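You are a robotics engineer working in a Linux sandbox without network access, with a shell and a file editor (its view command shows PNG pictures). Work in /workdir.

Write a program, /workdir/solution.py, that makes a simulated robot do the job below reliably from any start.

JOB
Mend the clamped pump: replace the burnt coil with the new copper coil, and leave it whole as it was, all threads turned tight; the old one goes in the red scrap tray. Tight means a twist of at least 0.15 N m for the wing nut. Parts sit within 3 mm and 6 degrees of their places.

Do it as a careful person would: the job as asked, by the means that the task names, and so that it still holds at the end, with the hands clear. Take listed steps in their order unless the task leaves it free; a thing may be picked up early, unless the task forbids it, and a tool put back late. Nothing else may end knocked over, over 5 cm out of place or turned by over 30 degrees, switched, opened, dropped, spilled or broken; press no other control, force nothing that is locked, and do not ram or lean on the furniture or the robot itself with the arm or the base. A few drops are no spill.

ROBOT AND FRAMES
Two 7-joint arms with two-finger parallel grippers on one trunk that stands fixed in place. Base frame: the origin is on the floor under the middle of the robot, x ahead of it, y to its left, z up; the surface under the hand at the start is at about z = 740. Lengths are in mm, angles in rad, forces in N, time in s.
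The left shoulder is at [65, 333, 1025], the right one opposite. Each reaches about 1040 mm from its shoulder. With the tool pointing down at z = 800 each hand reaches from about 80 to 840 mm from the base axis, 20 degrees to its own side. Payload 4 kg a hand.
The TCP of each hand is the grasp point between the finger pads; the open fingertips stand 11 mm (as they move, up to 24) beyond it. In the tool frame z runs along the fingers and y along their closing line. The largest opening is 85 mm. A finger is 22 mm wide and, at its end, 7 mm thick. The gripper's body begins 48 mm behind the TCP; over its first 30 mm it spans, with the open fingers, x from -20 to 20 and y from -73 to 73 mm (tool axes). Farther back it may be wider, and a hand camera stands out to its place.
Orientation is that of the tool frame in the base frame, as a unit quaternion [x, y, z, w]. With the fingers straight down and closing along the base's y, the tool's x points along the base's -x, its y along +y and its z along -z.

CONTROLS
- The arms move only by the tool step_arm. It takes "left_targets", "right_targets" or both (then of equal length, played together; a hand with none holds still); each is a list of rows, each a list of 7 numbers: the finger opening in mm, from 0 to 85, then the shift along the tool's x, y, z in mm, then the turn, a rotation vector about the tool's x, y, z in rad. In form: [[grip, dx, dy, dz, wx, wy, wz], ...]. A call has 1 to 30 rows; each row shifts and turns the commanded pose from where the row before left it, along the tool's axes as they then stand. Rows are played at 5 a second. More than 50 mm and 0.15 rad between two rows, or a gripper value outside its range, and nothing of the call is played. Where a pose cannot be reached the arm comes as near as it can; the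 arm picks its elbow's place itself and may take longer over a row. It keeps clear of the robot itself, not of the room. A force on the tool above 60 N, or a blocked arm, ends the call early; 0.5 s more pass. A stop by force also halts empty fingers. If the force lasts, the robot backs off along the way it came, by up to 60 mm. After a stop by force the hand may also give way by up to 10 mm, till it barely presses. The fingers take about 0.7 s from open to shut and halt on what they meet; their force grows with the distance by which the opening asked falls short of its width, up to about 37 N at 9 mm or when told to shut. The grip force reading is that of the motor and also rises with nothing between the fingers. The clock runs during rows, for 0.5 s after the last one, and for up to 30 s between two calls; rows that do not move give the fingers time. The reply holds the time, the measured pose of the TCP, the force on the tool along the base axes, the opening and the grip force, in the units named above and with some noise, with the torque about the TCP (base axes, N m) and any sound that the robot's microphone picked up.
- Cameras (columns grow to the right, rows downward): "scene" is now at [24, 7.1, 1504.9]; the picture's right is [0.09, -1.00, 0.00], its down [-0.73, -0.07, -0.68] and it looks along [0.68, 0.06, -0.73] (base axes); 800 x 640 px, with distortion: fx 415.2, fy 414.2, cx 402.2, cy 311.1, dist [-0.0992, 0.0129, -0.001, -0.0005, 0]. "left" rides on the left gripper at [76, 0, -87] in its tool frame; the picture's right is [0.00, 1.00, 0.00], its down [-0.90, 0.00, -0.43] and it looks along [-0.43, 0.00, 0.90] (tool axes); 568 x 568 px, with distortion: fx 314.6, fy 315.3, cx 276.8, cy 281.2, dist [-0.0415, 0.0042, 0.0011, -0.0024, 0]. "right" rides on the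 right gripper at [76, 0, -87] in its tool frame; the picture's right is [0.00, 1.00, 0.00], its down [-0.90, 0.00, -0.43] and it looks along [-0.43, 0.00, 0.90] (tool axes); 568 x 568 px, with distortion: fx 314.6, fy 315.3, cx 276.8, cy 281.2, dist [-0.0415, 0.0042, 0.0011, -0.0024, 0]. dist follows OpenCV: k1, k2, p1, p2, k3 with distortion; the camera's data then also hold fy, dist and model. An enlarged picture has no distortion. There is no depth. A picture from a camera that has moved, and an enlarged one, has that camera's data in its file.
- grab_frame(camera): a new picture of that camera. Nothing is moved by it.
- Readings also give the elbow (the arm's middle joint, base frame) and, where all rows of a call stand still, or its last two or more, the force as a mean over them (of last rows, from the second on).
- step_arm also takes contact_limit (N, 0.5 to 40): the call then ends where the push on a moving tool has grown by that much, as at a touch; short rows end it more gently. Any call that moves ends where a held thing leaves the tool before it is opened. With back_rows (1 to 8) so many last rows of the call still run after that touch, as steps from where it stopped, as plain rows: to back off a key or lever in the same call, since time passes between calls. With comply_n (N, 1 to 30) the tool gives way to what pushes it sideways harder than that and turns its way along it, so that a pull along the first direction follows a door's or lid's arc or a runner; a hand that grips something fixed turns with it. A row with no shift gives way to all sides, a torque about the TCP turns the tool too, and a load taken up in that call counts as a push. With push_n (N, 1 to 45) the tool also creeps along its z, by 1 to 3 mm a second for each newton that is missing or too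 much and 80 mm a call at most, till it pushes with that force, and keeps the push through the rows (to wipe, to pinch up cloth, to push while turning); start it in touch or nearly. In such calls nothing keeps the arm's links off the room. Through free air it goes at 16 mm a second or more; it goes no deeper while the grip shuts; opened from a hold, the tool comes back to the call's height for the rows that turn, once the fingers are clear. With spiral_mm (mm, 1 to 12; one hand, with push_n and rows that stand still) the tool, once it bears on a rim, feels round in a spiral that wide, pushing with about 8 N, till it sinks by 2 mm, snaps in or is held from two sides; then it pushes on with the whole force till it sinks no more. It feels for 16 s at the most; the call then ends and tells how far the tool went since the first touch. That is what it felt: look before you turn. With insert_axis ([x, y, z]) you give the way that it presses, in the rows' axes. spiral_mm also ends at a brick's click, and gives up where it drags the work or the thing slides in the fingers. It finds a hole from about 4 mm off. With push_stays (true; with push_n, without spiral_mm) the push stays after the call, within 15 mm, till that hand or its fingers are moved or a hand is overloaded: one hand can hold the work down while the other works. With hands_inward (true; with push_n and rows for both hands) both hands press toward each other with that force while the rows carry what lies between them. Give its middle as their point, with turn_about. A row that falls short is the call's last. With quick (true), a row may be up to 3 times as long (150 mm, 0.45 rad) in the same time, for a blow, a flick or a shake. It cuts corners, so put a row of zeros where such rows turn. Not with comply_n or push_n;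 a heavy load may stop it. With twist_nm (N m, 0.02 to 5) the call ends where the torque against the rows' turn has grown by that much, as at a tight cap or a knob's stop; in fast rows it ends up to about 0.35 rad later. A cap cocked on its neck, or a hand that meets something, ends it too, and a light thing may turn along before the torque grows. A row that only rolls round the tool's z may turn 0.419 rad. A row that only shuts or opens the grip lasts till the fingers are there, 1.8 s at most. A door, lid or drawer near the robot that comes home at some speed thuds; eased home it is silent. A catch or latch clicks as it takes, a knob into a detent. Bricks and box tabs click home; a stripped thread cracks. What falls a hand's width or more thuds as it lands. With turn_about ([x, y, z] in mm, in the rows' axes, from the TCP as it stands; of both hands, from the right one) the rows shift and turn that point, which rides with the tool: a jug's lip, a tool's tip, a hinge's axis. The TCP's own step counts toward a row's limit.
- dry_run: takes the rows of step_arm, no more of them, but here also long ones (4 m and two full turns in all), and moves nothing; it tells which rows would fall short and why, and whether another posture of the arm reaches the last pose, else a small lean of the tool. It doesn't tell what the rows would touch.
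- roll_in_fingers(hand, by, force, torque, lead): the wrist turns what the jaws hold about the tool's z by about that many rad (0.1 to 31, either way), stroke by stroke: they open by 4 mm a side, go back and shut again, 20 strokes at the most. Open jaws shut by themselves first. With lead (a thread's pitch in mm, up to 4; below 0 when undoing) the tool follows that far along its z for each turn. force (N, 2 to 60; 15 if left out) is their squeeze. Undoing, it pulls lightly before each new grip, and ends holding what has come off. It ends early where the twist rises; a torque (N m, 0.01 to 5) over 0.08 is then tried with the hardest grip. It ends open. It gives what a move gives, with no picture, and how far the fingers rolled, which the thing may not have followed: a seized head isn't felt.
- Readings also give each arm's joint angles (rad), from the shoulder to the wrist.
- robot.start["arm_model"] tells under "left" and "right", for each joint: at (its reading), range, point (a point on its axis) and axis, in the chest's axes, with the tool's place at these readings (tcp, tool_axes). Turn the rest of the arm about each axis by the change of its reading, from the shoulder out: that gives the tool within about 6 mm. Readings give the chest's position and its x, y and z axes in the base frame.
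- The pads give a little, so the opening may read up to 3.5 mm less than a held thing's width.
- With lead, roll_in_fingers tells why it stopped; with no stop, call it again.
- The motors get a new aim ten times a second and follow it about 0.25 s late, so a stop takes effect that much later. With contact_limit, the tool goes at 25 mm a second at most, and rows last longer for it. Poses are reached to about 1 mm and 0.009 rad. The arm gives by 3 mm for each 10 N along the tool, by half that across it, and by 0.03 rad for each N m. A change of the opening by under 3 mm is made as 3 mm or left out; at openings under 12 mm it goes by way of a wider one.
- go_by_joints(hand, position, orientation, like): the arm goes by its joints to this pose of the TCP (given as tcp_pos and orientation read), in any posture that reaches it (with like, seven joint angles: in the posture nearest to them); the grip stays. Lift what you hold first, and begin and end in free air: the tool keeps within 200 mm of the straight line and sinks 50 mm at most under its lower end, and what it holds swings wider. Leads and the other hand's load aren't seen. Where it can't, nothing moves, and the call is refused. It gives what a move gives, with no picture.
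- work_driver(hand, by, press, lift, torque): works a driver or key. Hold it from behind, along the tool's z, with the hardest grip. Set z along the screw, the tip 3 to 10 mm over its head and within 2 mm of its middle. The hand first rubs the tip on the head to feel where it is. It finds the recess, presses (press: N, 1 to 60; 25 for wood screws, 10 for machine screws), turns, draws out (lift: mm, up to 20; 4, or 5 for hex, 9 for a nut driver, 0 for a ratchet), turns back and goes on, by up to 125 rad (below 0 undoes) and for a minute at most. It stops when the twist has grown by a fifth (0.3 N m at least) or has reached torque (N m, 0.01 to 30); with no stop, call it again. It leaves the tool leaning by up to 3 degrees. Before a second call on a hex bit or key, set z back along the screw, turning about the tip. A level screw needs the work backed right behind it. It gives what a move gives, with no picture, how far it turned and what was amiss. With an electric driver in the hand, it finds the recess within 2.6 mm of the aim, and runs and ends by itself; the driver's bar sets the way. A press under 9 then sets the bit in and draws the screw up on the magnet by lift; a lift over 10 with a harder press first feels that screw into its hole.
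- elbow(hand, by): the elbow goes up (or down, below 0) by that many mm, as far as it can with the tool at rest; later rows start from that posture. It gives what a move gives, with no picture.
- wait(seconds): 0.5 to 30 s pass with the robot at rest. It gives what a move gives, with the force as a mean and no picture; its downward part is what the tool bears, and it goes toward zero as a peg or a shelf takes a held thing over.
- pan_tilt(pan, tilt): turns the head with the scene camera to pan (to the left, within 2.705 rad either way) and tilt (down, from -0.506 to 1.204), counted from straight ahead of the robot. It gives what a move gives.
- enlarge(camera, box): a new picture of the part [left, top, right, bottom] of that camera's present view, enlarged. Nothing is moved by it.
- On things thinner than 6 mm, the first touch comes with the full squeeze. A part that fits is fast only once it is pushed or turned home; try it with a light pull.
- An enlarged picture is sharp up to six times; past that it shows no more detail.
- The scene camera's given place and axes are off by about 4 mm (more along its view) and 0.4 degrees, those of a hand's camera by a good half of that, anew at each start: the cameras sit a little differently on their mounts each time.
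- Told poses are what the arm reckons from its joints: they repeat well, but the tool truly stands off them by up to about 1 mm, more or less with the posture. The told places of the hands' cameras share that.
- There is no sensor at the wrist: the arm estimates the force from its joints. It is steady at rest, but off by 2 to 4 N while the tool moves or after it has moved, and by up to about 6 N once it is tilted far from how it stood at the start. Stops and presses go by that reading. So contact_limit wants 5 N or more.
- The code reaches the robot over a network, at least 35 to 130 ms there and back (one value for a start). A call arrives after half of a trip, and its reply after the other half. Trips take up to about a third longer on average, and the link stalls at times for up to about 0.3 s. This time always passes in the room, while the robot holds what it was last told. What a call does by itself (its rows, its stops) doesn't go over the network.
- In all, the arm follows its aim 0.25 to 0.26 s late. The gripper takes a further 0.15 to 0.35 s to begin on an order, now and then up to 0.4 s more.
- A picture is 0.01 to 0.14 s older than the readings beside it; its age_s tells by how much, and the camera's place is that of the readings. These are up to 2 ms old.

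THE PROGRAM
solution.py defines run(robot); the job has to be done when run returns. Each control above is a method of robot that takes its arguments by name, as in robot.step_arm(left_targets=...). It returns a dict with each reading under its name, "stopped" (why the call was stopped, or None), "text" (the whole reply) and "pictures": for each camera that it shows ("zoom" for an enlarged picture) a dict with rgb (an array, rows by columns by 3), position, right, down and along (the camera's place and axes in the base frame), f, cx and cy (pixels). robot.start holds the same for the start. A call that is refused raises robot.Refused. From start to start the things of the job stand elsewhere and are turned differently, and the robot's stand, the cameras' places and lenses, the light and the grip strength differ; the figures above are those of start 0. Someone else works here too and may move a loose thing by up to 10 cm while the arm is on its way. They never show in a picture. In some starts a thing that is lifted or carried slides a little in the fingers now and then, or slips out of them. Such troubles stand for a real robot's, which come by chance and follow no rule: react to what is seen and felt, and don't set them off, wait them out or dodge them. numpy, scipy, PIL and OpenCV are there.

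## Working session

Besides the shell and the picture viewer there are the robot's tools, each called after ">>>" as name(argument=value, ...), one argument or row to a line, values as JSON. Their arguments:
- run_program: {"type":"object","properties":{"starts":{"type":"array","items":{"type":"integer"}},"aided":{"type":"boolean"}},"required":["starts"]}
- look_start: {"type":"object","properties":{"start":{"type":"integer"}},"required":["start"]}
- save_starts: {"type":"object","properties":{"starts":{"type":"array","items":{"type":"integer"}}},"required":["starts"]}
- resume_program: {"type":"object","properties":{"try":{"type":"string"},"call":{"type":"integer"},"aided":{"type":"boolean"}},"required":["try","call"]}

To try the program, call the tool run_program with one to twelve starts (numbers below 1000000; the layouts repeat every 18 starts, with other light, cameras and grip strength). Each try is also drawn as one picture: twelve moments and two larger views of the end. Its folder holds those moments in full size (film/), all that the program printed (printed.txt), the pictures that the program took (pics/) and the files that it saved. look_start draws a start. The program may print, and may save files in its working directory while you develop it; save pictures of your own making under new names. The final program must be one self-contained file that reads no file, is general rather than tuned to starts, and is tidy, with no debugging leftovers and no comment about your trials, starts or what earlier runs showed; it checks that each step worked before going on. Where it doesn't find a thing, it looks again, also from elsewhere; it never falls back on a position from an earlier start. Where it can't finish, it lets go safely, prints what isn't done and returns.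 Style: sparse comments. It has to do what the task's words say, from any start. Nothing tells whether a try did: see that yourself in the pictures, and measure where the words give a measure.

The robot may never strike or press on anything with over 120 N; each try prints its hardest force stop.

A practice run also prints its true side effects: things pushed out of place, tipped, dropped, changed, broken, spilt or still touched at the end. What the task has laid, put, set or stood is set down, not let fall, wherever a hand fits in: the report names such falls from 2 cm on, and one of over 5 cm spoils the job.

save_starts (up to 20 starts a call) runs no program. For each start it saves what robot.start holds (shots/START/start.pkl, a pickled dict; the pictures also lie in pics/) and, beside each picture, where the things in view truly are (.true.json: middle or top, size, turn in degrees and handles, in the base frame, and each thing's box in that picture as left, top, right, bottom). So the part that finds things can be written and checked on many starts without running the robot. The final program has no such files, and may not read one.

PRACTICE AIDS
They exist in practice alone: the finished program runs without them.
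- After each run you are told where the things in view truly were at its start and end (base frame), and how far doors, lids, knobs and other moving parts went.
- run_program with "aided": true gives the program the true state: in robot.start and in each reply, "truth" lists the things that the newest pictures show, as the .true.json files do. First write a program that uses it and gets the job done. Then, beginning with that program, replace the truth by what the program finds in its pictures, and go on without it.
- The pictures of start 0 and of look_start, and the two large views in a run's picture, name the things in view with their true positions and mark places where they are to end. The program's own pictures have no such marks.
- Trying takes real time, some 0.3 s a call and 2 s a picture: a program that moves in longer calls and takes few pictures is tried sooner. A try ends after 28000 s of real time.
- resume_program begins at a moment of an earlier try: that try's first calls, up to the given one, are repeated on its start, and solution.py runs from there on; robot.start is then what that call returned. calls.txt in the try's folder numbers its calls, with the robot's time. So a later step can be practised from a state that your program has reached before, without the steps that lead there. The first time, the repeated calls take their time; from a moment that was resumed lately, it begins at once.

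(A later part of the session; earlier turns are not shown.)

```bash
cd /workdir; sed -n 420,801p src/4_job.py; cat dev/log.py dev/drop.py mk.sh dev/lib.py dev/f.sh dev/sum.sh dev/lg.sh
```

```text
        free &= far < 450
        for shape, pose in self.loose(part):
            free &= norm(Plan.POINTS - pose[:2, 3], axis=2) > radius + shape.radius + 35
            way = unit(pose[:2, 3] - hub)
            along, aside = (Plan.POINTS - hub) @ way, (Plan.POINTS - hub) @ (way[1], -way[0])
            cost = cost + 0.8 * ((along > 0) & (np.abs(aside) < 0.7 * (radius + shape.radius)) * (apart(pose, self.pump) > 90))
        places = []
        while free.any() and len(places) < 16:
            places.append((cost[free].min(), Plan.POINTS[free][np.argmin(cost[free])]))
            free &= norm(Plan.POINTS - places[-1][1], axis=2) > 55
        return [(cost + 0.2 * abs(angle), frame((*place, self.level), turn(Z * (heading(self.pump) + angle))))
                for cost, place in places for angle in np.arange(-3, 5) * PI / 4]

    def goals(self, part, place):
        """Costs and poses that would do for a part at a place."""
        if place == 'seat':
            count = 8 if part in self.nuts else 2 if part is self.new else 1
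            return [(0.0, spun(self.pump @ part.seat, 2 * PI * i / count)) for i in range(count)]
        if place == 'tray':
            return [(norm(offset) / 20, self.tray.pose @ frame(offset + TRAY_FLOOR * Z, turn(Z * angle)))
                    for offset in grid(15, 15) for angle in np.arange(12) * PI / 6]
        return self.spots(part)

    def strain(self, arm, part, grip, tool, pose):
        """The cost of holding a part at a pose with the tool at another; infinite where that can't be done."""
        if tool[2, 2] > -0.3:
            return np.inf
        lift = self.level + STUD_TOP + 10 - pose[2, 3] if self.over_pump(pose) else 45
        stations = [tool, raised(tool, max(lift, 30)), tool @ frame(-45 * Z)]
        postures = [arm.posture(station) for station in stations]
        if any(joints is None for joints in postures) or (arm.wrist(tool) + arm.shoulder)[0] < 250:
            return np.inf
        hand = hand_shape(grip.opening)
        points = apply(tool, hand.points)
        room = np.min(points[:, 2] + 0.1 * hand.points[:, 2].clip(-120, 0)) - self.level + 4
        for shape, at in self.others(part):
            near = points[norm(points - apply(at, shape.middle), axis=1) < shape.radius + 25]
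            if len(near) and room > 1:
                room = min(room, hand.gap(apply(inv(tool) @ at, shape.points[:1200])), shape.gap(apply(inv(at), near)))
        if room < 1:
            return np.inf
        return (max(0, max(norm(arm.wrist(station)) for station in stations) - 705) / 12
                + 2 * max(0, abs(postures[0][6]) - 2.2) + 3 * np.arccos(min(1, -tool[2, 2])) + max(0, 5 - room) / 4
                + 15 * np.mean(self.clutter[Plan.cells(points)] & (points[:, 2] < self.level + 160)))

    def best_goal(self, arm, part, grip, in_hand, goals, limit=np.inf):
        stance, best = part.stance(in_hand), (limit, None)
        for cost, goal in sorted(goals, key=rank):
            cost, goal = cost + 6 * lean(stance) ** 2, goal @ stance
            if cost < best[0]:
                best = min(best, (cost + self.strain(arm, part, grip, goal @ inv(in_hand), goal), goal), key=rank)
        return best

    def plan(self, part, grips, goals):
        """The arm and the grip that bring a part to one of the goals most easily, or None."""
        starts = [(self.strain(arm, part, grip, part.pose @ grip.pose, part.pose)
                   + arm.resting + 2 * (not arm.calibrated), arm, grip) for grip in grips for arm in self.arms]
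        starts.sort(key=lambda item: item[0] + 6 * lean(part.stance(inv(item[2].pose))) ** 2)
        least, choice = np.inf, None
        for i, (cost, arm, grip) in enumerate(starts):
            if cost < least and (i < 24 or not choice):
                rest, goal = self.best_goal(arm, part, grip, inv(grip.pose), goals, least - cost)
                if goal is not None:
                    least, choice = cost + rest, (arm, grip)
        return choice

    def relays(self, part, place):
        """Places on the bench, the cheaper where an arm that serves the goal can take the part from them."""
        goals = self.goals(part, place)
        arms = [arm for arm in self.arms if any(
            self.best_goal(arm, part, grip, inv(grip.pose), goals)[1] is not None for grip in part.kind.grips)]
        return [(cost + 10 * all(norm(arm.wrist(frame(pose[:3, 3] + 100 * Z, downward(0)))) > 690 for arm in arms), pose)
                for cost, pose in self.spots(part)]

    # ---- handling

    def shut_on(self, arm, part, grip):
        arm.open_to(0.0)
        if abs(arm.width - grip.width) > 2.5:
            arm.open_to(grip.opening)
            arm.back_off()
            raise Mishap(f'the fingers missed the {part.name}')
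        arm.load, part.grip, part.in_hand = part, grip, inv(grip.pose)

    def approach(self, arm, part, grip):
        """Go up to a part and measure it; False where it lies so differently that a new plan is due."""
        self.bring(arm)
        expected, tool = part.pose.copy(), part.pose @ grip.pose
        arm.open_to(grip.opening)
        self.travel(arm, arm.toward(tool, -70 * tool[:3, 2]))
        if self.look(arm, part):
            return apart(part.pose, expected) < 12
        self.search(part)
        return False

    def take(self, arm, part, grip):
        """Grip a part and lift it; tells whether that was done."""
        if not self.approach(arm, part, grip):
            return False
        if part in self.nuts and apart(part.pose, self.pump @ part.seat) < 3:
            self.unscrew(arm, part)
        else:
            tool = part.pose @ grip.pose
            arm.settle(tool @ frame(-42 * Z), contact_limit=12)
            arm.move(tool, 8.0, contact_limit=10)
            arm.settle(tool, 1.2, contact_limit=10)
            self.shut_on(arm, part, grip)
        lift = self.level + STUD_TOP + 8 - part.pose[2, 3] if self.over_pump(part.pose) else 20
        part.place = 'hand'
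        if arm.play(arm.rows_by(Z * max(lift, 12), 5.0), contact_limit=20):
            raise Mishap(f'the {part.name} caught on something')
        return True

    def lower(self, arm, goal, limit):
        """Let the load down till it bears; tells how far above its goal it then is."""
        arm.play(arm.rows_by(Z * (goal[2, 3] - 4 - arm.load.pose[2, 3]), 2.5), contact_limit=limit)
        return arm.load.pose[2, 3] - goal[2, 3]

    def feel_in(self, arm, goal):
        """Feel round for the way in; tells how far above its goal the load then is."""
        arm.play(STILL * 5, push_n=7, spiral_mm=4, insert_axis=(-Z @ arm.pose[:3, :3]).tolist())
        return arm.load.pose[2, 3] - goal[2, 3]

    def let_go(self, arm, place):
        part = arm.load
        part.place = place if lean(part.pose) < 0.5 else None
        part.pose = frame(part.pose[:3, 3], turn(Z * heading(part.pose)))
        arm.open_to(part.grip.opening)
        arm.back_off()

    def aim(self, arm, goals):
        part = arm.load
        goal = self.best_goal(arm, part, part.grip, part.in_hand, goals)[1]
        if goal is None:
            raise Mishap(f'the {part.name} cannot be brought to its place in this grip')
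        return goal

    def set_down(self, arm, goals, place):
        part = arm.load
        goal = self.aim(arm, goals)
        self.travel(arm, arm.toward(goal @ inv(part.in_hand), Z * (70 if place == 'tray' else 40)))
        self.look_at_load(arm)
        if place == 'tray':
            if not self.look(arm, self.tray):
                self.search(self.tray)
            goal = self.aim(arm, self.goals(part, place))
            self.travel(arm, arm.toward(goal @ inv(part.in_hand), Z * 45))
        elif not part.held_well():
            goal = self.aim(arm, self.spots(part))
            self.travel(arm, arm.toward(goal @ inv(part.in_hand), Z * 20))
        arm.settle(raised(goal, 10) @ inv(part.in_hand), 2.0, contact_limit=8)
        if self.lower(arm, goal, 5) > 3 and self.lower(arm, goal, 9) > 5:
            self.bare[norm(Plan.POINTS - goal[:2, 3], axis=2) < 30] = 0
            raise Mishap(f'something lies where the {part.name} was to go')
        self.let_go(arm, place)
        if part.place is None or not self.look(arm, part):
            self.search(part)

    def line_up(self, arm, goal):
        """Bring the load to just above where it enters the pump; gives the goal as it is seen from there."""
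        part = arm.load
        seat = inv(self.pump) @ goal
        above = raised(goal, self.level + STUD_TOP + 10 - goal[2, 3]) @ inv(part.in_hand)
        self.travel(arm, arm.toward(above, Z * 20))
        if not self.look_at_load(arm) or not part.held_well():
            raise Mishap(f'the {part.name} has shifted in the fingers')
        self.refit_pump(arm)
        goal = self.pump @ seat
        arm.settle(raised(goal, self.level + STUD_TOP + 6 - goal[2, 3]) @ inv(part.in_hand), 1.5, contact_limit=8)
        arm.settle(raised(goal, part.entry + 5) @ inv(part.in_hand), 0.5, contact_limit=8)
        return goal

    def insert(self, arm):
        part = arm.load
        goal = self.line_up(arm, self.aim(arm, self.goals(part, 'seat')))
        gap = self.lower(arm, goal, 6)
        for _ in range(3):
            if gap > 1.5 and apart(part.pose, goal) < 4:
                gap = self.feel_in(arm, goal)
        if gap > 3 or apart(part.pose, goal) > 4:
            arm.play(arm.rows_by(Z * (part.entry + 10 - gap), 5.0), contact_limit=25)
            raise Mishap(f'the {part.name} did not go home')
        self.let_go(arm, 'seat')
        part.pose = goal
        if not self.look(arm, part):
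            self.search(part)

    # ---- wing nuts

    def grip_wings(self, arm, nut, way):
        """Take a nut on its stud afresh; tells how far the wrist can then turn it that way."""
        pose = frame(np.r_[nut.pose[:2, 3], self.level + nut.seat[2, 3] + THREAD_PITCH * max(nut.unscrewed, 0)],
                     turn(Z * heading(nut.pose)))
        options = [(arm.sign * joints[6], grip) for grip in nut.kind.grips
                   for joints in [arm.posture(pose @ grip.pose)] if joints is not None]
        if not options:
            raise Mishap('a wing nut is out of reach')
        roll, grip = min(options, key=lambda item: way * item[0])
        tool = pose @ grip.pose
        arm.open_to(grip.opening)
        back = sum(row[5] for row in arm.rows_to(tool, 40))
        arm.play(arm.rows_by(Z * (tool[2, 3] + 14 - arm.pose[2, 3]), 20) + STILL + arm.rows_round(back))
        arm.settle(raised(tool, 14), 1.0)
        arm.move(tool, 5.0, contact_limit=10)
        self.shut_on(arm, nut, grip)
        return STROKE_END - way * roll

    def turn_nut(self, arm, angle, step, **options):
        nut, before = arm.load, arm.pose
        stopped = arm.play(arm.rows_round(angle, step), **options)
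        turned = angle_about(-Z, before[:3, 0], arm.pose[:3, 0])
        nut.unscrewed -= (angle / 2 + wrap(turned - angle / 2)) / (2 * PI)
        return stopped

    def comes_off(self, arm):
        """Pull lightly at the held nut."""
        height = arm.pose[2, 3]
        arm.play(arm.rows_by(4 * Z, 2) + STILL)
        return arm.pose[2, 3] - height > 1.8

    def end_stroke(self, arm, start):
        """Let a nut go; half a turn has led the hand to the other side of the stud."""
        nut = arm.load
        arm.open_to(nut.grip.opening)
        nut.pose[:2, 3] = (start[:2, 3] + arm.pose[:2, 3]) / 2

    def unscrew(self, arm, nut):
        nut.slack = True
        while nut.unscrewed < 2 * THREAD_TURNS:
            room = self.grip_wings(arm, nut, -1)
            start = arm.pose
            self.turn_nut(arm, -room, 0.3)
            if nut.unscrewed > THREAD_TURNS / 2 and self.comes_off(arm):
                return
            self.end_stroke(arm, start)
        raise Failure(f'the {nut.name} does not come off')

    def start_thread(self, arm):
        nut = arm.load
        goal = raised(self.pump @ nut.seat, THREAD_PITCH * THREAD_TURNS)
        tool = arm.facing((goal @ inv(nut.in_hand))[:3, 3], -STROKE_END)
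        goal = self.line_up(arm, spun(goal, heading(tool @ nut.in_hand) - heading(goal)))
        for _ in range(3):
            gap = self.lower(arm, goal, 5)
            if gap > 1.5:
                gap = self.feel_in(arm, goal)
            if not -2 < gap < 6 or apart(nut.pose, goal) > 4.5:
                break
            nut.unscrewed, start = THREAD_TURNS, arm.pose
            self.turn_nut(arm, PI, 0.2, push_n=4)
            if not self.comes_off(arm):
                nut.slack = True
                return self.let_go(arm, 'seat')
            arm.move(raised(start, 5))
        arm.play(arm.rows_by(12 * Z, 4))
        raise Mishap(f'the {nut.name} did not take on its thread')

    def bears(self, arm, room):
        """Turn the held nut on till it twists back hard enough to part the fingers; False if the wrist ran out."""
        nut, snug, parted = arm.load, arm.width, False
        while room > 0.05:
            near, before = nut.unscrewed < 0.6, nut.unscrewed
            self.turn_nut(arm, min(room, 0.25 if near else PI / 2), 0.07 if near else 0.3, twist_nm=0.6)
            room -= max(0.05, 2 * PI * (before - nut.unscrewed))
            if arm.width > snug + (0.2 if parted else 1.2):
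                return True
            parted = arm.width > snug + 0.2
        return False

    def tighten(self, nut):
        choice = self.plan(nut, nut.kind.grips, self.goals(nut, 'seat'))
        if choice is None:
            raise Failure(f'no hand can get at the {nut.name}')
        arm, grip = choice
        if not self.approach(arm, nut, grip):
            return
        while nut.unscrewed > -2:
            room = self.grip_wings(arm, nut, 1)
            start = arm.pose
            if not self.bears(arm, room):
                self.end_stroke(arm, start)
                continue
            loaded = arm.moment[2]
            arm.open_to(grip.opening)
            twist = loaded - arm.moment[2]
            if twist > 2 * TIGHT:
                arm.back_off()
                if nut.unscrewed > 1.5:
                    return self.carry(nut, 'bench')
                nut.slack, nut.unscrewed = False, 0.0
                return print(f'The {nut.name} is tight at {twist:.2f} N m.')
            if not self.approach(arm, nut, grip):
                return
        raise Failure(f'the {nut.name} does not get tight')

    # ---- the whole

    def carry(self, part, place):
        """Move a part to a place, or to the bench where no one grip serves both ends."""
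        goals = self.goals(part, place)
        choice = self.plan(part, part.kind.grips, goals) if lean(part.pose) < 0.7 else None
        if choice is None:
            place, goals = 'bench', self.relays(part, place)
            choice = self.plan(part, part.kind.grips + part.makeshift_grips(), goals)
        if choice is None:
            raise Failure(f'no hand can get at the {part.name}')
        arm, grip = choice
        if not self.take(arm, part, grip):
            return
        if place != 'seat':
            self.set_down(arm, goals, place)
        elif part in self.nuts:
            self.start_thread(arm)
        else:
            self.insert(arm)

    def free_hands(self):
        for arm in self.arms:
            if arm.load and arm.load.place == 'seat':
                self.let_go(arm, 'seat')
            elif arm.load:
                self.set_down(arm, self.spots(arm.load), 'bench')

    def deliver(self, part, place):
        for _ in range(ATTEMPTS):
            try:
                self.free_hands()
                if part.place is None:
                    self.search(part)
                if part.place != place:
                    self.carry(part, place)
                elif place == 'seat' and part.slack:
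                    self.tighten(part)
                else:
                    return
            except Mishap as mishap:
                print(f'Trying again: {mishap}.')
        raise Failure(f'the {part.name} could not be brought to its place')

    def tell_coils(self):
        """See which of the two bared coils is the burnt one."""
        arm = next(a for a in self.arms if not a.resting)
        self.travel(arm, arm.within_reach(arm.facing(apply(self.pump, 190 * Z), 0.0)))
        shot = self.shot(arm, apply(self.pump, 50 * Z), 70)
        shares = [shot.tint_share(COIL, part.pose, self.others(part)) for part in (self.burnt, self.sound)]
        if shares[0] > shares[1]:
            self.burnt.seat, self.sound.seat = self.sound.seat, self.burnt.seat
            self.set_pump(self.pump)
        self.new.seat = self.burnt.seat

    def steps(self):
        stack = [self.cover, self.housing, self.bridge]
        move = functools.partial(functools.partial, self.deliver)
        return ([('find the things', self.survey)]
                + [(f'take off the {part.name}', move(part, 'bench')) for part in self.nuts + stack]
                + [('tell which coil is burnt', self.tell_coils), ('scrap the burnt coil', move(self.burnt, 'tray'))]
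                + [(f'fit the {part.name}', move(part, 'seat')) for part in [self.new] + stack[::-1] + self.nuts])

    def withdraw(self):
        """Leave with empty hands, whatever has happened."""
        for _ in range(3):
            with contextlib.suppress(*self.troubles):
                self.free_hands()
        for arm in self.arms:
            with contextlib.suppress(*self.troubles):
                if arm.load:
                    self.lower(arm, frame(Z * self.level), 6)
                    self.let_go(arm, None)
            with contextlib.suppress(*self.troubles):
                self.rest(arm)


def run(robot):
    job = Job(robot)
    steps = job.steps()
    try:
        while steps:
            steps[0][1]()
            steps.pop(0)
    except job.troubles as trouble:
        print(f'Stopped: {trouble}. Not done: {"; ".join(name for name, _ in steps)}.')
    job.withdraw()


# ==== dev logging
import traceback, time as _time
np.set_printoptions(precision=1, suppress=True, linewidth=220)
_S = dict(t=0, n=0, truth=[], calls=0, depth=0)
def _ps(p): return 'None' if p is None else '%s y%.1f l%.1f' % (p[:3, 3], np.degrees(heading(p)), np.degrees(lean(p)))
def _log(*a): print('%4d %6.1f' % (_S['calls'], _S['t']), ' ' * _S['depth'], *a, flush=True)
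_NAMES = {'left wing nut': 'wing nut', 'right wing nut': 'wing nut', 'cover': 'volute cover', 'new coil': 'new copper coil', 'scrap tray': 'red scrap tray'}
def _tr(part):
    out = [t for t in _S['truth'] if t['name'] == _NAMES.get(part.name, part.name) and 'centre' in t]
    if not out or part.pose is None: return ''
    t = min(out, key=lambda t: norm(np.array(t['centre']) - part.middle))
    return 'TRUE %s foot %s y%s t%s' % (t['centre'][:2], t['foot_top_z'][0], t['yaw'] + 90, t['tilt'])
class _Robot:
    def __init__(s, r): s._r = r; s.start = r.start; s.Refused = r.Refused
    def __getattr__(s, n):
        f = getattr(s._r, n)
        def g(**k):
            rep = f(**k); _S['calls'] += 1
            _S['t'] = rep.get('time_s', _S['t']); _S['truth'] = rep.get('truth', _S['truth'])
            extra = [l for l in rep['text'].split('\n') if l.startswith(('sound', 'heard', 'micro')) or 'thud' in l or 'crack' in l or 'click' in l]
            if rep.get('stopped') or extra: _log('  stop:', (rep.get('stopped') or '')[:90], extra or '', [l for l in rep['text'].split('\n') if 'first touch' in l] or '')
            job = _S.get('job')
            for arm in job.arms if job and _S['truth'] else []:
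                if arm.load and arm.load.place == 'hand' and arm.side + '_tcp_pos' in rep:
                    tool = frame(rep[arm.side + '_tcp_pos'], Rotation.from_quat(rep[arm.side + '_orientation']).as_matrix())
                    out = [t for t in _S['truth'] if t['name'] == _NAMES.get(arm.load.name, arm.load.name) and 'centre' in t]
                    if not out: continue
                    t = min(out, key=lambda t: norm(np.array(t['centre']) - tool[:3, 3]))
                    rel = apply(inv(tool), t['centre']); old = _S.get('rel')
                    if old is None or old[0] is not arm.load.grip or old[2] is not arm.load: _S['rel'] = (arm.load.grip, rel, arm.load)
                    elif norm(rel - old[1]) > 3:
                        _log('  TRUE SLIDE', arm.load.name, rel - old[1], 'tilt', t['tilt'], 'foot', t['foot_top_z'][0]); _S['rel'] = (arm.load.grip, rel, arm.load)
                if not arm.load: _S['rel'] = None if not any(a.load for a in job.arms) else _S.get('rel')
            return rep
        return g
def _draw(shot, shape, pose, others, text):
    im = shot.rgb.copy()
    for u, v in shot.outline(shape, pose, others)[1]: cv2.circle(im, (int(round(u)), int(round(v))), 1, (0, 255, 0), -1)
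    cv2.putText(im, text, (4, 34), 0, 0.7, (255, 255, 0), 2)
    cv2.imwrite('v%04d.jpg' % _S['calls'], im[..., ::-1], [1, 80])
_match = match
def match(shot, shape, poses, shifts, step, play, others=(), axes=np.eye(3), keep=4):
    t = _time.process_time()
    m, p = _match(shot, shape, poses, shifts, step, play, others, axes, keep)
    name = next((k for k, v in globals().items() if v is shape), 'PUMP')
    _log('  match %s %.2f (tint %.2f)' % (name, m, shot.tint_share(shape, p, others)), _ps(p), 'cpu %.1f' % (_time.process_time() - t))
    _draw(shot, shape, p, others, '%s %.2f' % (name, m))
    return m, p
def _wrap(name, after=None):
    f = getattr(Job, name)
    def g(self, *a, **k):
        words = [x.name if isinstance(x, Part) else x.side if isinstance(x, Arm) else x for x in a if isinstance(x, (Part, Arm, str, int, float))]
        if after is None: _log(name, *words)
        _S['depth'] += 1
        try: r = f(self, *a, **k)
        finally: _S['depth'] -= 1
        if after: _log(name, *words, '->', *after(self, r, *a))
        return r
    setattr(Job, name, g)
for _n in ('deliver', 'search', 'take', 'set_down', 'insert', 'unscrew', 'start_thread', 'tighten', 'tell_coils', 'hunt_on_pump'): _wrap(_n)
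_wrap('calibrate', lambda s, r, arm: (_ps(s.pump), arm.camera.mount[:3, 3], rotvec(arm.camera.mount) * 1000))
_wrap('search', lambda s, r, part: (part.place, _ps(part.pose), _tr(part)))
_wrap('refit_pump', lambda s, r, *a: (_ps(s.pump),))
_wrap('look', lambda s, r, arm, part: (r, _ps(part.pose), _tr(part)))
_wrap('look_at_load', lambda s, r, arm: (r, 'slid', (arm.load.in_hand @ arm.load.grip.pose)[:3, 3], np.degrees(rotvec(arm.load.in_hand @ arm.load.grip.pose)), _ps(arm.load.pose), _tr(arm.load)))
_wrap('lower', lambda s, r, arm, goal, lim: ('gap %.1f' % r, 'off', (arm.load.pose - goal)[:2, 3], _tr(arm.load)))
_wrap('feel_in', lambda s, r, arm, goal: ('gap %.1f' % r, 'off', (arm.load.pose - goal)[:2, 3], _tr(arm.load)))
_wrap('shut_on', lambda s, r, arm, part, grip: (arm.width, arm.pose[:3, 3], 'j', arm.joints, _tr(part)))
_wrap("turn_nut", lambda s, r, arm, *a: ("%.2f" % arm.load.unscrewed, "w", arm.width, "Mz %.2f" % arm.moment[2]) + ((arm.pose[:3, 3], _tr(arm.load)) if abs(a[0]) > 2 else ()))
_wrap('comes_off', lambda s, r, arm: (r, arm.pose[:3, 3]))
_wrap('let_go', lambda s, r, arm, place: ('Mz %.2f' % arm.moment[2],))
_wrap('plan', lambda s, r, part, grips, goals: (len(grips), len(goals), r and (r[0].side, 'w', r[1].width, 'tool', (part.pose @ r[1].pose)[:3, 2], (part.pose @ r[1].pose)[:3, 0])))
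_init = Job.__init__
def _i(self, r): _init(self, r); _S['job'] = self
Job.__init__ = _i
_run = run
def run(robot):
    try: _run(_Robot(robot))
    except Exception: traceback.print_exc(); print(traceback.format_exc())
    _log('END'); print('.' * 3000)

# ==== dev: practice drops
_D = dict(rng=None, at=None, way=0, key=None, count={})
_play = Arm.play
def _dplay(self, rows, **o):
    part = self.load
    if not part or part.place != 'hand' or 'push_n' in o or 'twist_nm' in o or o.get('contact_limit', 20) < 20: return _play(self, rows, **o)
    job = _S['job']
    if _D['rng'] is None: _D['rng'] = np.random.default_rng(int(abs(job.robot.start['left_tcp_pos'][0]) * 10) + SEED)
    if _D['at'] is None or _D['key'] is not _D.get('new'):
        _D['key'] = _D.get('new'); _D['way'] = 0
        n = _D['count'].get(part.name, 0)
        _D['at'] = _D['rng'].uniform(10, 400) if n < 3 and _D['rng'].random() < CHANCE else 1e9
    for k, row in enumerate(rows):
        _D['way'] += norm(row[:3])
        if _D['way'] > _D['at']:
            _D['at'] = 1e9; _D['count'][part.name] = _D['count'].get(part.name, 0) + 1
            stop = _play(self, rows[:k + 1], **o)
            rel = apply(inv(job.pump), part.pose[:3, 3])
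            self.robot.step_arm(**{self.side + '_targets': [[min(85, self.width + 10.), 0, 0, 0, 0, 0, 0]] * 6})
            seen = ''
            for cam in (self.side, 'scene'):
                self.robot.grab_frame(camera=cam)
                for t in _S['truth']:
                    if t['name'] == _NAMES.get(part.name, part.name) and 'centre' in t and not seen and not any(p is not part and p.shape is part.shape and norm(p.middle - t['centre']) < 8 for p in job.nuts):
                        seen = 'rest %s foot %.0f tilt %s went %.0f' % (apply(inv(job.pump), t['centre']), t['foot_top_z'][0] - 740, t['tilt'], norm(np.array(t['centre'][:2]) - part.middle[:2]))
            _log('DROP', part.name, 'from', rel, seen)
            return _play(self, STILL * 3)
    return _play(self, rows, **o)
Arm.play = _dplay
_shut = Job.shut_on
def _dshut(self, *a): _D['new'] = object(); return _shut(self, *a)
Job.shut_on = _dshut
def _skip(self, nut): nut.slack = False
Job.tighten = _skip
SEED, CHANCE = 0, 0.55
#!/bin/bash
cd /workdir
if [ "$1" = final ]; then cat src/*.py > solution.py; else cat src/*.py dev/log.py $1 > solution.py; fi
python3 -c "import runpy; runpy.run_path('solution.py')" && wc -l solution.py
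import glob, json, time, pickle, sys
for _f in sorted(glob.glob('/workdir/src/*.py')): exec(compile(open(_f).read(), _f, 'exec'))
np.set_printoptions(precision=2, suppress=True, linewidth=200)
def load(n):
    n = n[:-4] if n.endswith('.png') else n
    d = json.load(open(n + '.json'))
    d = {k: (np.array(v) if isinstance(v, list) else v) for k, v in d.items()}
    d['rgb'] = cv2.imread(n + '.png')[..., ::-1].copy()
    return d
def und(c):
    if 'dist' not in c: return c
    K=np.array([[c['f'],0,c['cx']],[0,c['fy'],c['cy']],[0,0,1]]);K2=K.copy();K2[1,1]=c['f']
    return dict(c,rgb=cv2.undistort(c['rgb'],K,np.array(c['dist']),None,K2))
def draw(shot, things, text=''):
    im = shot.rgb.copy()
    for k, (shape, pose) in enumerate(things):
        _, uv, _ = shot.outline(shape, pose, things[:k] + things[k+1:], 4000)
        for u, v in uv: cv2.circle(im, (int(round(u)), int(round(v))), 0 if shot.scale(pose[:3,3]) < 3 else 1, [(0,255,0),(255,0,255),(0,255,255),(255,255,0)][k % 4], -1)
    cv2.putText(im, text, (4, 16), 0, 0.5, (255, 255, 0), 1)
    return im
def sheet(ims, cols=3, out='/tmp/m.png', size=None):
    if size: ims = [cv2.resize(i, (size, size * i.shape[0] // i.shape[1]), interpolation=cv2.INTER_AREA) for i in ims]
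    h = max(i.shape[0] for i in ims); w = max(i.shape[1] for i in ims)
    ims = [np.pad(i, ((0, h - i.shape[0]), (0, w - i.shape[1]), (0, 0))) for i in ims]
    ims += [np.zeros_like(ims[0])] * (-len(ims) % cols)
    cv2.imwrite(out, np.vstack([np.hstack(ims[i:i + cols]) for i in range(0, len(ims), cols)])[..., ::-1])
def ps(p): return '%s yaw %.1f lean %.1f' % (p[:3, 3], np.degrees(heading(p)), np.degrees(lean(p)))
f () 
{ 
    dev/lg.sh $R start$1 | grep -v 'turn_nut\|comes_off\|refit_pump\|^\.\.\.\|stop: contact' | grep -v 'match .* 0\.[0-3][0-9] ' | awk -v a=$2 -v b=$3 '($1>=a && $1<=b && $1+0>0) {p=1} ($1+0>b) {p=0} p' | sed -e 's/np.float64//' -e 's/^ *\([0-9]*\) [0-9.]* /\1 /' | cut -c1-150
}
#!/bin/bash
for d in /workdir/runs/$1_*; do s=${d##*_}; echo "== $s $(grep END $d/printed.txt)"; /workdir/dev/lg.sh $1 $s | grep 'SLIDE\|Trying\|Stopped\|search\|feel_in\|look .* False\|load.*False\|thud\|crack\|tight at\|Error\|Traceback' | cut -c1-150 | head -${2:-14}; done
#!/bin/bash
sed -e 's/stop: stopped in row [0-9]* (\(left\|right\) hand): /stop: /' -e 's/the force on the tool changed by as much as was asked.*/contact/' -e 's/it sank and bears again, or is held from two sides; the comm[a-z]*/sank/' -e 's/the \(left\|right\) tool went since the first touch//' -e 's/ cpu [0-9.]*//' -e 's/array//g' -e 's/  */ /g' /workdir/runs/$1*$2/printed.txt | cut -c1-190
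```

```bash
cd /workdir; for s in 19 20 22 23 25 26 30 34; do echo "=== $s"; dev/lg.sh 020 start$s | grep 'DROP\|Stopped\|Trying\|search .*->' | cut -c1-170 | tail -12; done
```

```text
=== 19
Trying again: the burnt coil slipped out of the fingers.
 353 571.8 search burnt coil -> bench [617.1 -31.4 744.4] y88.9 l0.1 TRUE [616.0, -31.0] foot 744.0 y89.0 t0
 373 612.9 DROP burnt coil from [ -47.3 -224.2 90.2] rest [ -47.4 -221. 22.6] foot 4 tilt 0 went 3
Trying again: the burnt coil slipped out of the fingers.
 385 620.0 search burnt coil -> bench [622.4 -21.1 744.4] y111.7 l0.0 TRUE [621.0, -21.0] foot 744.0 y112.0 t0
 424 699.4 DROP new coil from [ 74.1 16.2 111. ] rest [112.1 12.4 16.6] foot 0 tilt 90 went 38
Trying again: the new coil slipped out of the fingers.
 429 706.6 search new coil -> bench [781.4 231.1 757. ] y-177.2 l90.1 TRUE [781.0, 212.0] foot 740.0 y182.0 t90
 444 731.7 DROP new coil from [-139.8 26.1 168.2] rest [-169.8 -23.3 16.6] foot 0 tilt 90 went 42
Trying again: the new coil slipped out of the fingers.
 449 740.1 search new coil -> bench [481.6 173.5 757.1] y-80.2 l89.9 TRUE [499.0, 177.0] foot 740.0 y-80.0 t90
Stopped: no hand can get at the new coil. Not done: fit the new coil; fit the terminal bridge; fit the rotor housing; fit the cover; fit the right wing nut; fit the left 
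=== 20
 263 490.9 DROP cover from [-131.3 175.7 157.9] rest [-153.2 181.8 21.9] foot 0 tilt 0 went 10
Trying again: the cover slipped out of the fingers.
 268 498.0 search cover -> bench [529.4 279.3 741.1] y-2.6 l0.0 TRUE [515.0, 281.0] foot 740.0 y-3.0 t0
 285 523.5 DROP rotor housing from [-119.9 -221.5 83.9] rest [-131.5 -219. 19.9] foot -26 tilt 57 went 12
Trying again: the rotor housing slipped out of the fingers.
 294 530.0 search rotor housing -> bench [616.9 77.4 775.4] y-17.5 l83.1 TRUE [536.0, -120.0] foot 714.0 y0.0 t57
 306 571.8 DROP terminal bridge from [ -0. -1. 115.7] rest [-0. 0.5 92.9] foot 90 tilt 0 went 2
Trying again: the terminal bridge slipped out of the fingers.
 346 636.9 search terminal bridge -> bench [261. 128.7 750.8] y5.8 l34.3 TRUE [668.0, 100.0] foot 830.0 y-39.0 t0
 421 800.9 search burnt coil -> bench [423.5 216.8 741.1] y-74.5 l0.0 TRUE [668.0, 79.0] foot 764.0 y0.0 t0
 511 1018.0 search burnt coil -> bench [479. 8.9 741.1] y-25.5 l0.0 TRUE [668.0, 79.0] foot 764.0 y0.0 t0
Stopped: the new coil is nowhere to be seen. Not done: fit the new coil; fit the terminal bridge; fit the rotor housing; fit the cover; fit the right wing nut; fit the le
=== 22
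Trying again: the left hand fell short of its aim.
Trying again: the left hand fell short of its aim.
Trying again: the left hand fell short of its aim.
Trying again: the left hand fell short of its aim.
Trying again: the left hand fell short of its aim.
Trying again: the left hand fell short of its aim.
Trying again: the left hand fell short of its aim.
Trying again: the left hand fell short of its aim.
Trying again: the left hand fell short of its aim.
Trying again: the left hand fell short of its aim.
Trying again: the left hand fell short of its aim.
Stopped: the burnt coil could not be brought to its place. Not done: scrap the burnt coil; fit the new coil; fit the terminal bridge; fit the rotor housing; fit the cover
=== 23
 486 814.6 DROP rotor housing from [-157.1 -149.4 110.9] rest [-156.5 -149.8 19.6] foot 0 tilt 0 went 1
Trying again: the rotor housing slipped out of the fingers.
 491 822.4 search rotor housing -> bench [ 461.1 -200.8 740.4] y-1.2 l0.0 TRUE [461.0, -201.0] foot 740.0 y-1.0 t0
 554 917.6 DROP right wing nut from [ 0.4 -53.2 178.2] rest [ -34.7 -117.2 5.6] foot -5 tilt 120 went 73
Trying again: the right wing nut slipped out of the fingers.
 562 929.4 search right wing nut -> bench [ 590.6 -164.1 750.5] y111.0 l119.8 TRUE [583.0, -167.0] foot 735.0 y-69.0 t120
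Trying again: the right wing nut slipped out of the fingers.
 585 971.8 search right wing nut -> bench [ 670.5 -143.8 750.8] y-122.0 l119.5 TRUE [678.0, -146.0] foot 735.0 y58.0 t120
 604 1007.8 DROP right wing nut from [ 51.8 -92.1 125.7] rest [ 17.4 -120.3 5.6] foot -5 tilt 120 went 48
Trying again: the right wing nut slipped out of the fingers.
 610 1014.8 search right wing nut -> bench [ 643.7 -167.2 750.4] y-76.1 l119.9 TRUE [636.0, -170.0] foot 735.0 y-76.0 t120
Stopped: no hand can get at the right wing nut. Not done: fit the right wing nut; fit the left wing nut.
=== 25
Trying again: the left hand fell short of its aim.
Trying again: the left hand fell short of its aim.
 790 2135.0 search rotor housing -> bench [426.2 402.3 748.1] y-42.3 l50.6 TRUE [522.0, -100.0] foot 714.0 y-40.0 t57
 837 2397.0 search rotor housing -> bench [261.5 632.6 747.6] y-9.2 l50.0 TRUE [522.0, -100.0] foot 714.0 y-40.0 t57
 869 2546.2 search rotor housing -> bench [265.5 337.7 747.8] y-11.1 l49.8 TRUE [522.0, -100.0] foot 714.0 y-40.0 t57
Trying again: the left hand fell short of its aim.
Trying again: the left hand fell short of its aim.
Trying again: the left hand fell short of its aim.
Trying again: the left hand fell short of its aim.
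Trying again: the left hand fell short of its aim.
Trying again: the left hand fell short of its aim.
Stopped: the rotor housing could not be brought to its place. Not done: fit the rotor housing; fit the cover; fit the right wing nut; fit the left wing nut.
=== 26
 116 210.0 DROP right wing nut from [ -0. -53.7 164.5] rest [ -0.7 -54.3 133.4] foot 124 tilt 0 went 1
Trying again: the right wing nut slipped out of the fingers.
 123 222.5 search right wing nut -> pump [619.3 98.9 859.9] y75.7 l2.3 TRUE [618.0, 97.0] foot 864.0 y76.0 t0
 254 463.8 DROP left wing nut from [-47.8 62.2 188.2] rest [-78.5 80.1 6.4] foot -5 tilt 120 went 36
Trying again: the left wing nut slipped out of the fingers.
 264 482.0 search left wing nut -> bench [533.3 236.9 749.7] y58.9 l119.2 TRUE [540.0, 231.0] foot 735.0 y237.0 t120
 280 505.6 DROP cover from [-39.2 23.1 157.4] rest [-194.5 45.4 34.4] foot -37 tilt 120 went 143
Trying again: the cover slipped out of the fingers.
 293 515.8 search cover -> bench [569.6 137.4 768.8] y-0.6 l107.1 TRUE [424.0, 196.0] foot 703.0 y230.0 t120
Stopped: no hand can get at the terminal bridge. Not done: take off the terminal bridge; tell which coil is burnt; scrap the burnt coil; fit the new coil; fit the termina
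=== 30
 540 915.9 DROP rotor housing from [-263.8 -35.9 134.1] rest [-265. -35.1 18.9] foot 0 tilt 0 went 1
Trying again: the rotor housing slipped out of the fingers.
 545 922.1 search rotor housing -> bench [402.4 -36.2 741.1] y-1.3 l0.0 TRUE [403.0, -36.0] foot 740.0 y-1.0 t0
 559 942.6 DROP rotor housing from [-243.5 -32.4 156.1] rest [-245. -31.1 18.9] foot 0 tilt 0 went 2
Trying again: the rotor housing slipped out of the fingers.
 564 948.8 search rotor housing -> bench [423.1 -33. 741.1] y-1.1 l0.0 TRUE [423.0, -32.0] foot 740.0 y-1.0 t0
 627 1046.3 DROP right wing nut from [ 0.5 -53.8 167.5] rest [ -59.4 -148.4 4.9] foot -5 tilt 120 went 112
Trying again: the right wing nut slipped out of the fingers.
 638 1058.3 search right wing nut -> bench [ 613.1 -155.9 751.5] y41.0 l120.5 TRUE [608.0, -149.0] foot 735.0 y39.0 t120
Trying again: the fingers missed the right wing nut.
 656 1100.5 search right wing nut -> bench [ 613.2 -160.8 747.7] y31.4 l89.9 TRUE [606.0, -154.0] foot 735.0 y140.0 t90
Stopped: no hand can get at the right wing nut. Not done: fit the right wing nut; fit the left wing nut.
=== 34
 441 861.0 DROP terminal bridge from [-98.7 57.5 65.2] rest [-99.5 62.3 3.6] foot 0 tilt 0 went 5
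Trying again: the terminal bridge slipped out of the fingers.
 447 867.9 search terminal bridge -> bench [619.8 309.8 740.4] y-36.4 l0.0 TRUE [619.0, 311.0] foot 740.0 y-36.0 t0
Trying again: the terminal bridge slipped out of the fingers.
 463 888.8 search terminal bridge -> bench [621.4 310.4 740.4] y32.1 l0.0 TRUE [621.0, 312.0] foot 740.0 y32.0 t0
 497 940.9 DROP rotor housing from [-213.8 -0.9 157. ] rest [-212.4 0.2 19.6] foot 0 tilt 0 went 2
Trying again: the rotor housing slipped out of the fingers.
 502 947.4 search rotor housing -> bench [506.6 248.3 740.4] y0.0 l0.0 TRUE [506.0, 249.0] foot 740.0 y0.0 t0
 516 968.9 DROP rotor housing from [-117.9 -0.8 156.8] rest [-117.4 0.3 19.6] foot 0 tilt 0 went 1
Trying again: the rotor housing slipped out of the fingers.
 538 1064.8 search rotor housing -> bench [601.2 248.3 740.4] y-0.2 l0.0 TRUE [601.0, 249.0] foot 740.0 y0.0 t0
Stopped: no hand can get at the cover. Not done: fit the cover; fit the right wing nut; fit the left wing nut.
```

```bash
cd /workdir; ls runs | awk -F_ '{print $1}' | uniq -c | tail -22; for d in runs/01[0-9]_* runs/020_*; do if grep -q "slipped" $d/printed.txt; then awk -v d=$d '/DROP/{drop=NR} /shut_on/{s=$0} /slipped/{ if (NR-drop>3) print d, $0, "| prev:", substr(p,1,110) } {p=$0}' $d/printed.txt; fi; done | cut -c1-230
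```

```text
      1 002
      1 003
      1 004
      1 005
      1 006
      1 007
      1 008
      1 009
      1 010
      1 011
      1 012
      4 013
      4 015
      1 016
      1 017
      1 018
     12 019
      8 020
runs/011_start9 Trying again: the wing nut slipped out of the fingers. | prev:  492  779.7      stop: stopped in row 4 (left hand): the held thing left the tool; the commanded pose is now t
runs/013_start5 Trying again: the second wing nut slipped out of the fingers. | prev:  584  939.4      TRUE SLIDE second wing nut [  0.9   0.1 141.1] tilt 0 foot 740.0
runs/015_start9 Trying again: the first wing nut slipped out of the fingers. | prev:  435  698.1      TRUE SLIDE first wing nut [  0.2   0.3 187.5] tilt 0 foot 740.0
runs/015_start9 Trying again: the first wing nut slipped out of the fingers. | prev:  471  756.6      TRUE SLIDE first wing nut [  0.1  -1.7 183.7] tilt 0 foot 740.0
runs/019_start1 Trying again: the second wing nut slipped out of the fingers. | prev:  253  417.3      TRUE SLIDE second wing nut [ -51.9 -166.8  188.8] tilt 0 foot 740.0
runs/019_start1 Trying again: the cover slipped out of the fingers. | prev:  279  469.8      TRUE SLIDE cover [ 24.3 -26.  144.6] tilt 0 foot 740.0
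runs/019_start1 Trying again: the new coil slipped out of the fingers. | prev:  362  602.1      TRUE SLIDE new coil [ -0.4  -0.7 156.3] tilt 0 foot 740.0
runs/019_start13 Trying again: the terminal bridge slipped out of the fingers. | prev:  305  517.4      TRUE SLIDE terminal bridge [ 1.8 -8.7 51.1] tilt 0 foot 740.0
runs/019_start13 Trying again: the new coil slipped out of the fingers. | prev:  347  585.2      TRUE SLIDE new coil [ -1.5  -0.8 135.3] tilt 0 foot 740.0
runs/019_start8 Trying again: the new coil slipped out of the fingers. | prev:  309  537.1      TRUE SLIDE new coil [  15.7 -236.8  151.8] tilt 82 foot 741.0
runs/019_start8 Trying again: the rotor housing slipped out of the fingers. | prev:  421  729.3      TRUE SLIDE rotor housing [ 2.1 19.9 99. ] tilt 0 foot 740.0
runs/020_start19 Trying again: the terminal bridge slipped out of the fingers. | prev:  288  486.7      stop: stopped in row 15 (left hand): the held thing left the tool; the commanded pose is now 
runs/020_start22 Trying again: the rotor housing slipped out of the fingers. | prev:  260  435.5      TRUE SLIDE rotor housing [-0.6 -0.1 70.2] tilt 0 foot 813.0
runs/020_start23 Trying again: the right wing nut slipped out of the fingers. | prev:  579  964.1      stop: stopped in row 4 (left hand): the held thing left the tool; the commanded pose is now t
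runs/020_start34 Trying again: the terminal bridge slipped out of the fingers. | prev:  459  885.0      TRUE SLIDE terminal bridge [  2.7   2.1 139.9] tilt 0 foot 740.0
```

```bash
cd /workdir; R=020; source dev/f.sh; f 23 554 640; echo; f 30 627 700
```

```text
554 DROP right wing nut from [ 0.4 -53.2 178.2] rest [ -34.7 -117.2 5.6] foot -5 tilt 120 went 73
Trying again: the right wing nut slipped out of the fingers.
555 search right wing nut
556 hunt_on_pump right right wing nut
562 match NUT 0.78 (tint 0.98) [ 590.6 -164.1 750.5] y-69.0 l119.8
562 search right wing nut -> bench [ 590.6 -164.1 750.5] y111.0 l119.8 TRUE [583.0, -167.0] foot 735.0 y-69.0 t120
562 plan right wing nut -> 3 128 ('left', 'w', 30.3, 'tool', ([ 0., -0., -1.]), ([-0.9, -0.4, -0. ]))
562 take left right wing nut
571 match NUT 0.88 (tint 0.97) [ 590.6 -164.9 750.8] y113.1 l118.9
571 look left right wing nut -> True [ 590.6 -164.9 750.8] y113.1 l118.9 TRUE [583.0, -167.0] foot 735.0 y-69.0 t120
578 shut_on left right wing nut -> 30.4 [ 580.4 -167.3 764.8] j [ 0.7 1.3 -0.4 0.5 0.3 1.4 2. ] TRUE [584.0, -167.0] foot 735.0 y-70.0 t122
579 stop: the held thing left the tool; the commanded pose is now the 
Trying again: the right wing nut slipped out of the fingers.
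579 search right wing nut
585 match NUT 0.71 (tint 0.98) [ 670.5 -143.8 750.8] y58.0 l119.5
585 search right wing nut -> bench [ 670.5 -143.8 750.8] y-122.0 l119.5 TRUE [678.0, -146.0] foot 735.0 y58.0 t120
585 plan right wing nut -> 3 128 ('right', 'w', 30.3, 'tool', ([ 0., 0., -1.]), ([ 0.8, -0.5, 0. ]))
585 take right right wing nut
593 match NUT 0.88 (tint 0.96) [ 670.7 -142. 750.1] y-121.2 l118.3
593 look right right wing nut -> True [ 670.7 -142. 750.1] y-121.2 l118.3 TRUE [678.0, -146.0] foot 735.0 y58.0 t120
599 shut_on right right wing nut -> 30.8 [ 679.8 -148.4 765. ] j [ 0.4 1.1 0.2 1.1 -0.2 1. -0.7] TRUE [677.0, -147.0] foot 736.0 y57.0 t120
600 set_down right bench
602 stop: ['heard: thud'] 
602 TRUE SLIDE right wing nut [-23.8 44. 114.2] tilt 120 foot 735.0
604 DROP right wing nut from [ 51.8 -92.1 125.7] rest [ 17.4 -120.3 5.6] foot -5 tilt 120 went 48
Trying again: the right wing nut slipped out of the fingers.
605 search right wing nut
610 match NUT 0.77 (tint 0.98) [ 643.7 -167.2 750.4] y-76.1 l119.9
610 search right wing nut -> bench [ 643.7 -167.2 750.4] y-76.1 l119.9 TRUE [636.0, -170.0] foot 735.0 y-76.0 t120
610 plan right wing nut -> 3 128 None
Stopped: no hand can get at the right wing nut. Not done: fit the right wing nut; fit the left wing nut.
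612 END

627 DROP right wing nut from [ 0.5 -53.8 167.5] rest [ -59.4 -148.4 4.9] foot -5 tilt 120 went 112
Trying again: the right wing nut slipped out of the fingers.
628 search right wing nut
629 hunt_on_pump right right wing nut
636 match NUT 0.56 (tint 0.31) [629.6 -86.2 749.3] y179.7 l101.4
638 match NUT 0.65 (tint 0.91) [ 613.1 -155.9 751.5] y-139.0 l120.5
638 search right wing nut -> bench [ 613.1 -155.9 751.5] y41.0 l120.5 TRUE [608.0, -149.0] foot 735.0 y39.0 t120
638 plan right wing nut -> 3 128 ('right', 'w', 30.3, 'tool', ([-0., -0., -1.]), ([-0.6, 0.8, -0. ]))
638 take right right wing nut
642 match NUT 0.81 (tint 0.94) [ 611.9 -154.8 751.9] y42.5 l118.6
642 look right right wing nut -> True [ 611.9 -154.8 751.9] y42.5 l118.6 TRUE [608.0, -149.0] foot 735.0 y39.0 t120
Trying again: the fingers missed the right wing nut.
649 plan right wing nut -> 3 128 ('right', 'w', 30.3, 'tool', ([-0., -0., -1.]), ([-0.6, 0.8, 0. ]))
649 take right right wing nut
651 look right right wing nut -> False [ 611.9 -154.8 751.7] y42.5 l118.6 TRUE [606.0, -154.0] foot 735.0 y140.0 t90
651 search right wing nut
656 match NUT 0.71 (tint 0.91) [ 613.2 -160.8 747.7] y-148.6 l89.9
656 search right wing nut -> bench [ 613.2 -160.8 747.7] y31.4 l89.9 TRUE [606.0, -154.0] foot 735.0 y140.0 t90
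656 plan right wing nut -> 2 128 None
Stopped: no hand can get at the right wing nut. Not done: fit the right wing nut; fit the left wing nut.
658 END
```

```bash
cd /workdir; R=020; source dev/f.sh; f 20 285 296; echo; f 26 280 295; echo; dev/lg.sh 020 start25 | grep -n 'DROP' | tail -3; dev/lg.sh 020 start22 | grep 'DROP\|search.*->' | head -12; dev/lg.sh 020 start34 | grep 'DROP\|search.*->' | head -20
```

```text
285 DROP rotor housing from [-119.9 -221.5 83.9] rest [-131.5 -219. 19.9] foot -26 tilt 57 went 12
Trying again: the rotor housing slipped out of the fingers.
286 search rotor housing
291 match HOUSING 0.57 (tint 0.97) [ 552.1 -123.8 751.5] y6.5 l56.5
293 match HOUSING 0.48 (tint 0.91) [ 181. -231.1 787.2] y167.0 l142.7
294 match HOUSING 0.68 (tint 0.95) [616.9 77.4 775.4] y162.5 l83.1
294 search rotor housing -> bench [616.9 77.4 775.4] y-17.5 l83.1 TRUE [536.0, -120.0] foot 714.0 y0.0 t57
294 deliver terminal bridge bench
294 plan terminal bridge -> 2 128 ('left', 'w', 34, 'tool', ([ 0., 0., -1.]), ([-0., -1., 0.]))
294 take left terminal bridge

280 DROP cover from [-39.2 23.1 157.4] rest [-194.5 45.4 34.4] foot -37 tilt 120 went 143
Trying again: the cover slipped out of the fingers.
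281 search cover
282 hunt_on_pump left cover
288 match COVER 0.61 (tint 0.52) [569.6 176. 768.9] y-28.6 l107.3
289 match COVER 0.61 (tint 0.95) [442.1 217.9 774.8] y-179.4 l119.6
290 match COVER 0.41 (tint 0.48) [619.6 448.6 773.9] y-19.2 l87.8
291 match COVER 0.56 (tint 0.48) [510.2 452.1 772.6] y-29.1 l115.1
293 match COVER 0.67 (tint 0.76) [569.6 137.4 768.8] y-0.6 l107.1
293 search cover -> bench [569.6 137.4 768.8] y-0.6 l107.1 TRUE [424.0, 196.0] foot 703.0 y230.0 t120
293 deliver rotor housing bench
293 plan rotor housing -> 2 128 ('left', 'w', 56, 'tool', ([ 0., 0., -1.]), ([ 0., -1., 0.]))
293 take left rotor housing

220: 385 627.7 DROP rotor housing from [-203.8 -143.5 134.1] rest [-205.3 -143.9 20.2] foot 0 tilt 0 went 2
233: 403 653.2 DROP rotor housing from [-19.3 -12. 156.8] rest [-160.3 -34.9 21.2] foot -26 tilt 57 went 143
399: 555 1198.5 DROP rotor housing from [-126.5 -88.1 156. ] rest [ -94.9 -150.4 21.5] foot -26 tilt 57 went 70
 120 211.9 DROP right wing nut from [-61.5 -26.1 188.3] rest [-67.3 -33.6 5.5] foot -5 tilt 120 went 9
 127 221.5 search right wing nut -> bench [604.8 73.2 750.8] y137.3 l120.2 TRUE [600.0, 67.0] foot 735.0 y137.0 t120
 217 381.2 DROP left wing nut from [-103.7 46.7 188. ] rest [-102.6 46.2 8.5] foot 0 tilt 0 went 1
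 224 389.6 search left wing nut -> bench [563.9 148.1 740.5] y40.7 l0.0 TRUE [565.0, 147.0] foot 740.0 y41.0 t0
 258 432.1 DROP rotor housing from [-0.2 0.6 86.8] rest [-0.3 -0.7 92.5] foot 73 tilt 0 went 1
 281 487.9 search rotor housing -> bench [849.1 560.2 748.9] y-5.2 l49.6 TRUE [667.0, 100.0] foot 813.0 y0.0 t0
 311 570.3 search terminal bridge -> bench [176.5 82.1 750.6] y-7.3 l30.2 TRUE [668.0, 100.0] foot 802.0 y0.0 t0
 407 783.4 search burnt coil -> bench [304.5 33.1 758.7] y-87.9 l90.2 TRUE [668.0, 79.0] foot 764.0 y0.0 t0
 437 850.5 search burnt coil -> bench [ 314. -252.2 756.6] y84.0 l90.1 TRUE [668.0, 79.0] foot 764.0 y0.0 t0
 586 1193.1 search burnt coil -> bench [184.4 34. 758.4] y6.2 l89.5 TRUE [668.0, 79.0] foot 764.0 y0.0 t0
 118 210.9 DROP right wing nut from [ -0.6 -52.1 187.8] rest [ -0.4 -51.3 132.6] foot 124 tilt 0 went 1
 125 223.6 search right wing nut -> pump [718.4 196.8 857.5] y85.0 l3.4 TRUE [718.0, 197.0] foot 864.0 y85.0 t0
 159 284.7 DROP right wing nut from [-44.5 -46. 188.2] rest [-44.2 -45.2 18.6] foot 10 tilt 0 went 1
 172 298.4 search right wing nut -> bench [674.1 200.9 749.9] y-152.1 l0.0 TRUE [674.0, 203.0] foot 750.0 y28.0 t0
 266 484.8 DROP left wing nut from [-86.3 14.2 188. ] rest [-86.6 15.9 8.6] foot 0 tilt 0 went 2
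 273 493.2 search left wing nut -> bench [632.2 263.6 740.4] y47.2 l0.0 TRUE [632.0, 265.0] foot 740.0 y48.0 t0
 289 513.0 DROP cover from [-110.6 94.7 157.9] rest [-63.5 118.6 29.6] foot 0 tilt 6 went 66
 314 631.1 search cover -> bench [915. 79.7 772.2] y48.6 l111.8 TRUE [655.0, 367.0] foot 740.0 y8.0 t6
 329 700.7 DROP rotor housing from [-213.3 -1.5 68.9] rest [-213.2 0.2 19.6] foot 0 tilt 0 went 2
 335 708.2 search rotor housing -> bench [505.6 247.8 740.4] y-0.1 l0.0 TRUE [505.0, 249.0] foot 740.0 y0.0 t0
 351 732.6 DROP terminal bridge from [-90.7 73. 156.2] rest [-104.4 74.6 3.6] foot 0 tilt 0 went 14
 356 739.4 search terminal bridge -> bench [614.8 322. 740.4] y65.4 l0.0 TRUE [614.0, 323.0] foot 740.0 y65.0 t0
 424 838.2 DROP terminal bridge from [-64. 46.1 156.9] rest [-98.5 59.3 3.6] foot 0 tilt 0 went 37
 429 843.9 search terminal bridge -> bench [620.3 306.7 740.4] y-31.8 l0.0 TRUE [620.0, 308.0] foot 740.0 y-32.0 t0
 441 861.0 DROP terminal bridge from [-98.7 57.5 65.2] rest [-99.5 62.3 3.6] foot 0 tilt 0 went 5
 447 867.9 search terminal bridge -> bench [619.8 309.8 740.4] y-36.4 l0.0 TRUE [619.0, 311.0] foot 740.0 y-36.0 t0
 463 888.8 search terminal bridge -> bench [621.4 310.4 740.4] y32.1 l0.0 TRUE [621.0, 312.0] foot 740.0 y32.0 t0
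 497 940.9 DROP rotor housing from [-213.8 -0.9 157. ] rest [-212.4 0.2 19.6] foot 0 tilt 0 went 2
 502 947.4 search rotor housing -> bench [506.6 248.3 740.4] y0.0 l0.0 TRUE [506.0, 249.0] foot 740.0 y0.0 t0
 516 968.9 DROP rotor housing from [-117.9 -0.8 156.8] rest [-117.4 0.3 19.6] foot 0 tilt 0 went 1
```

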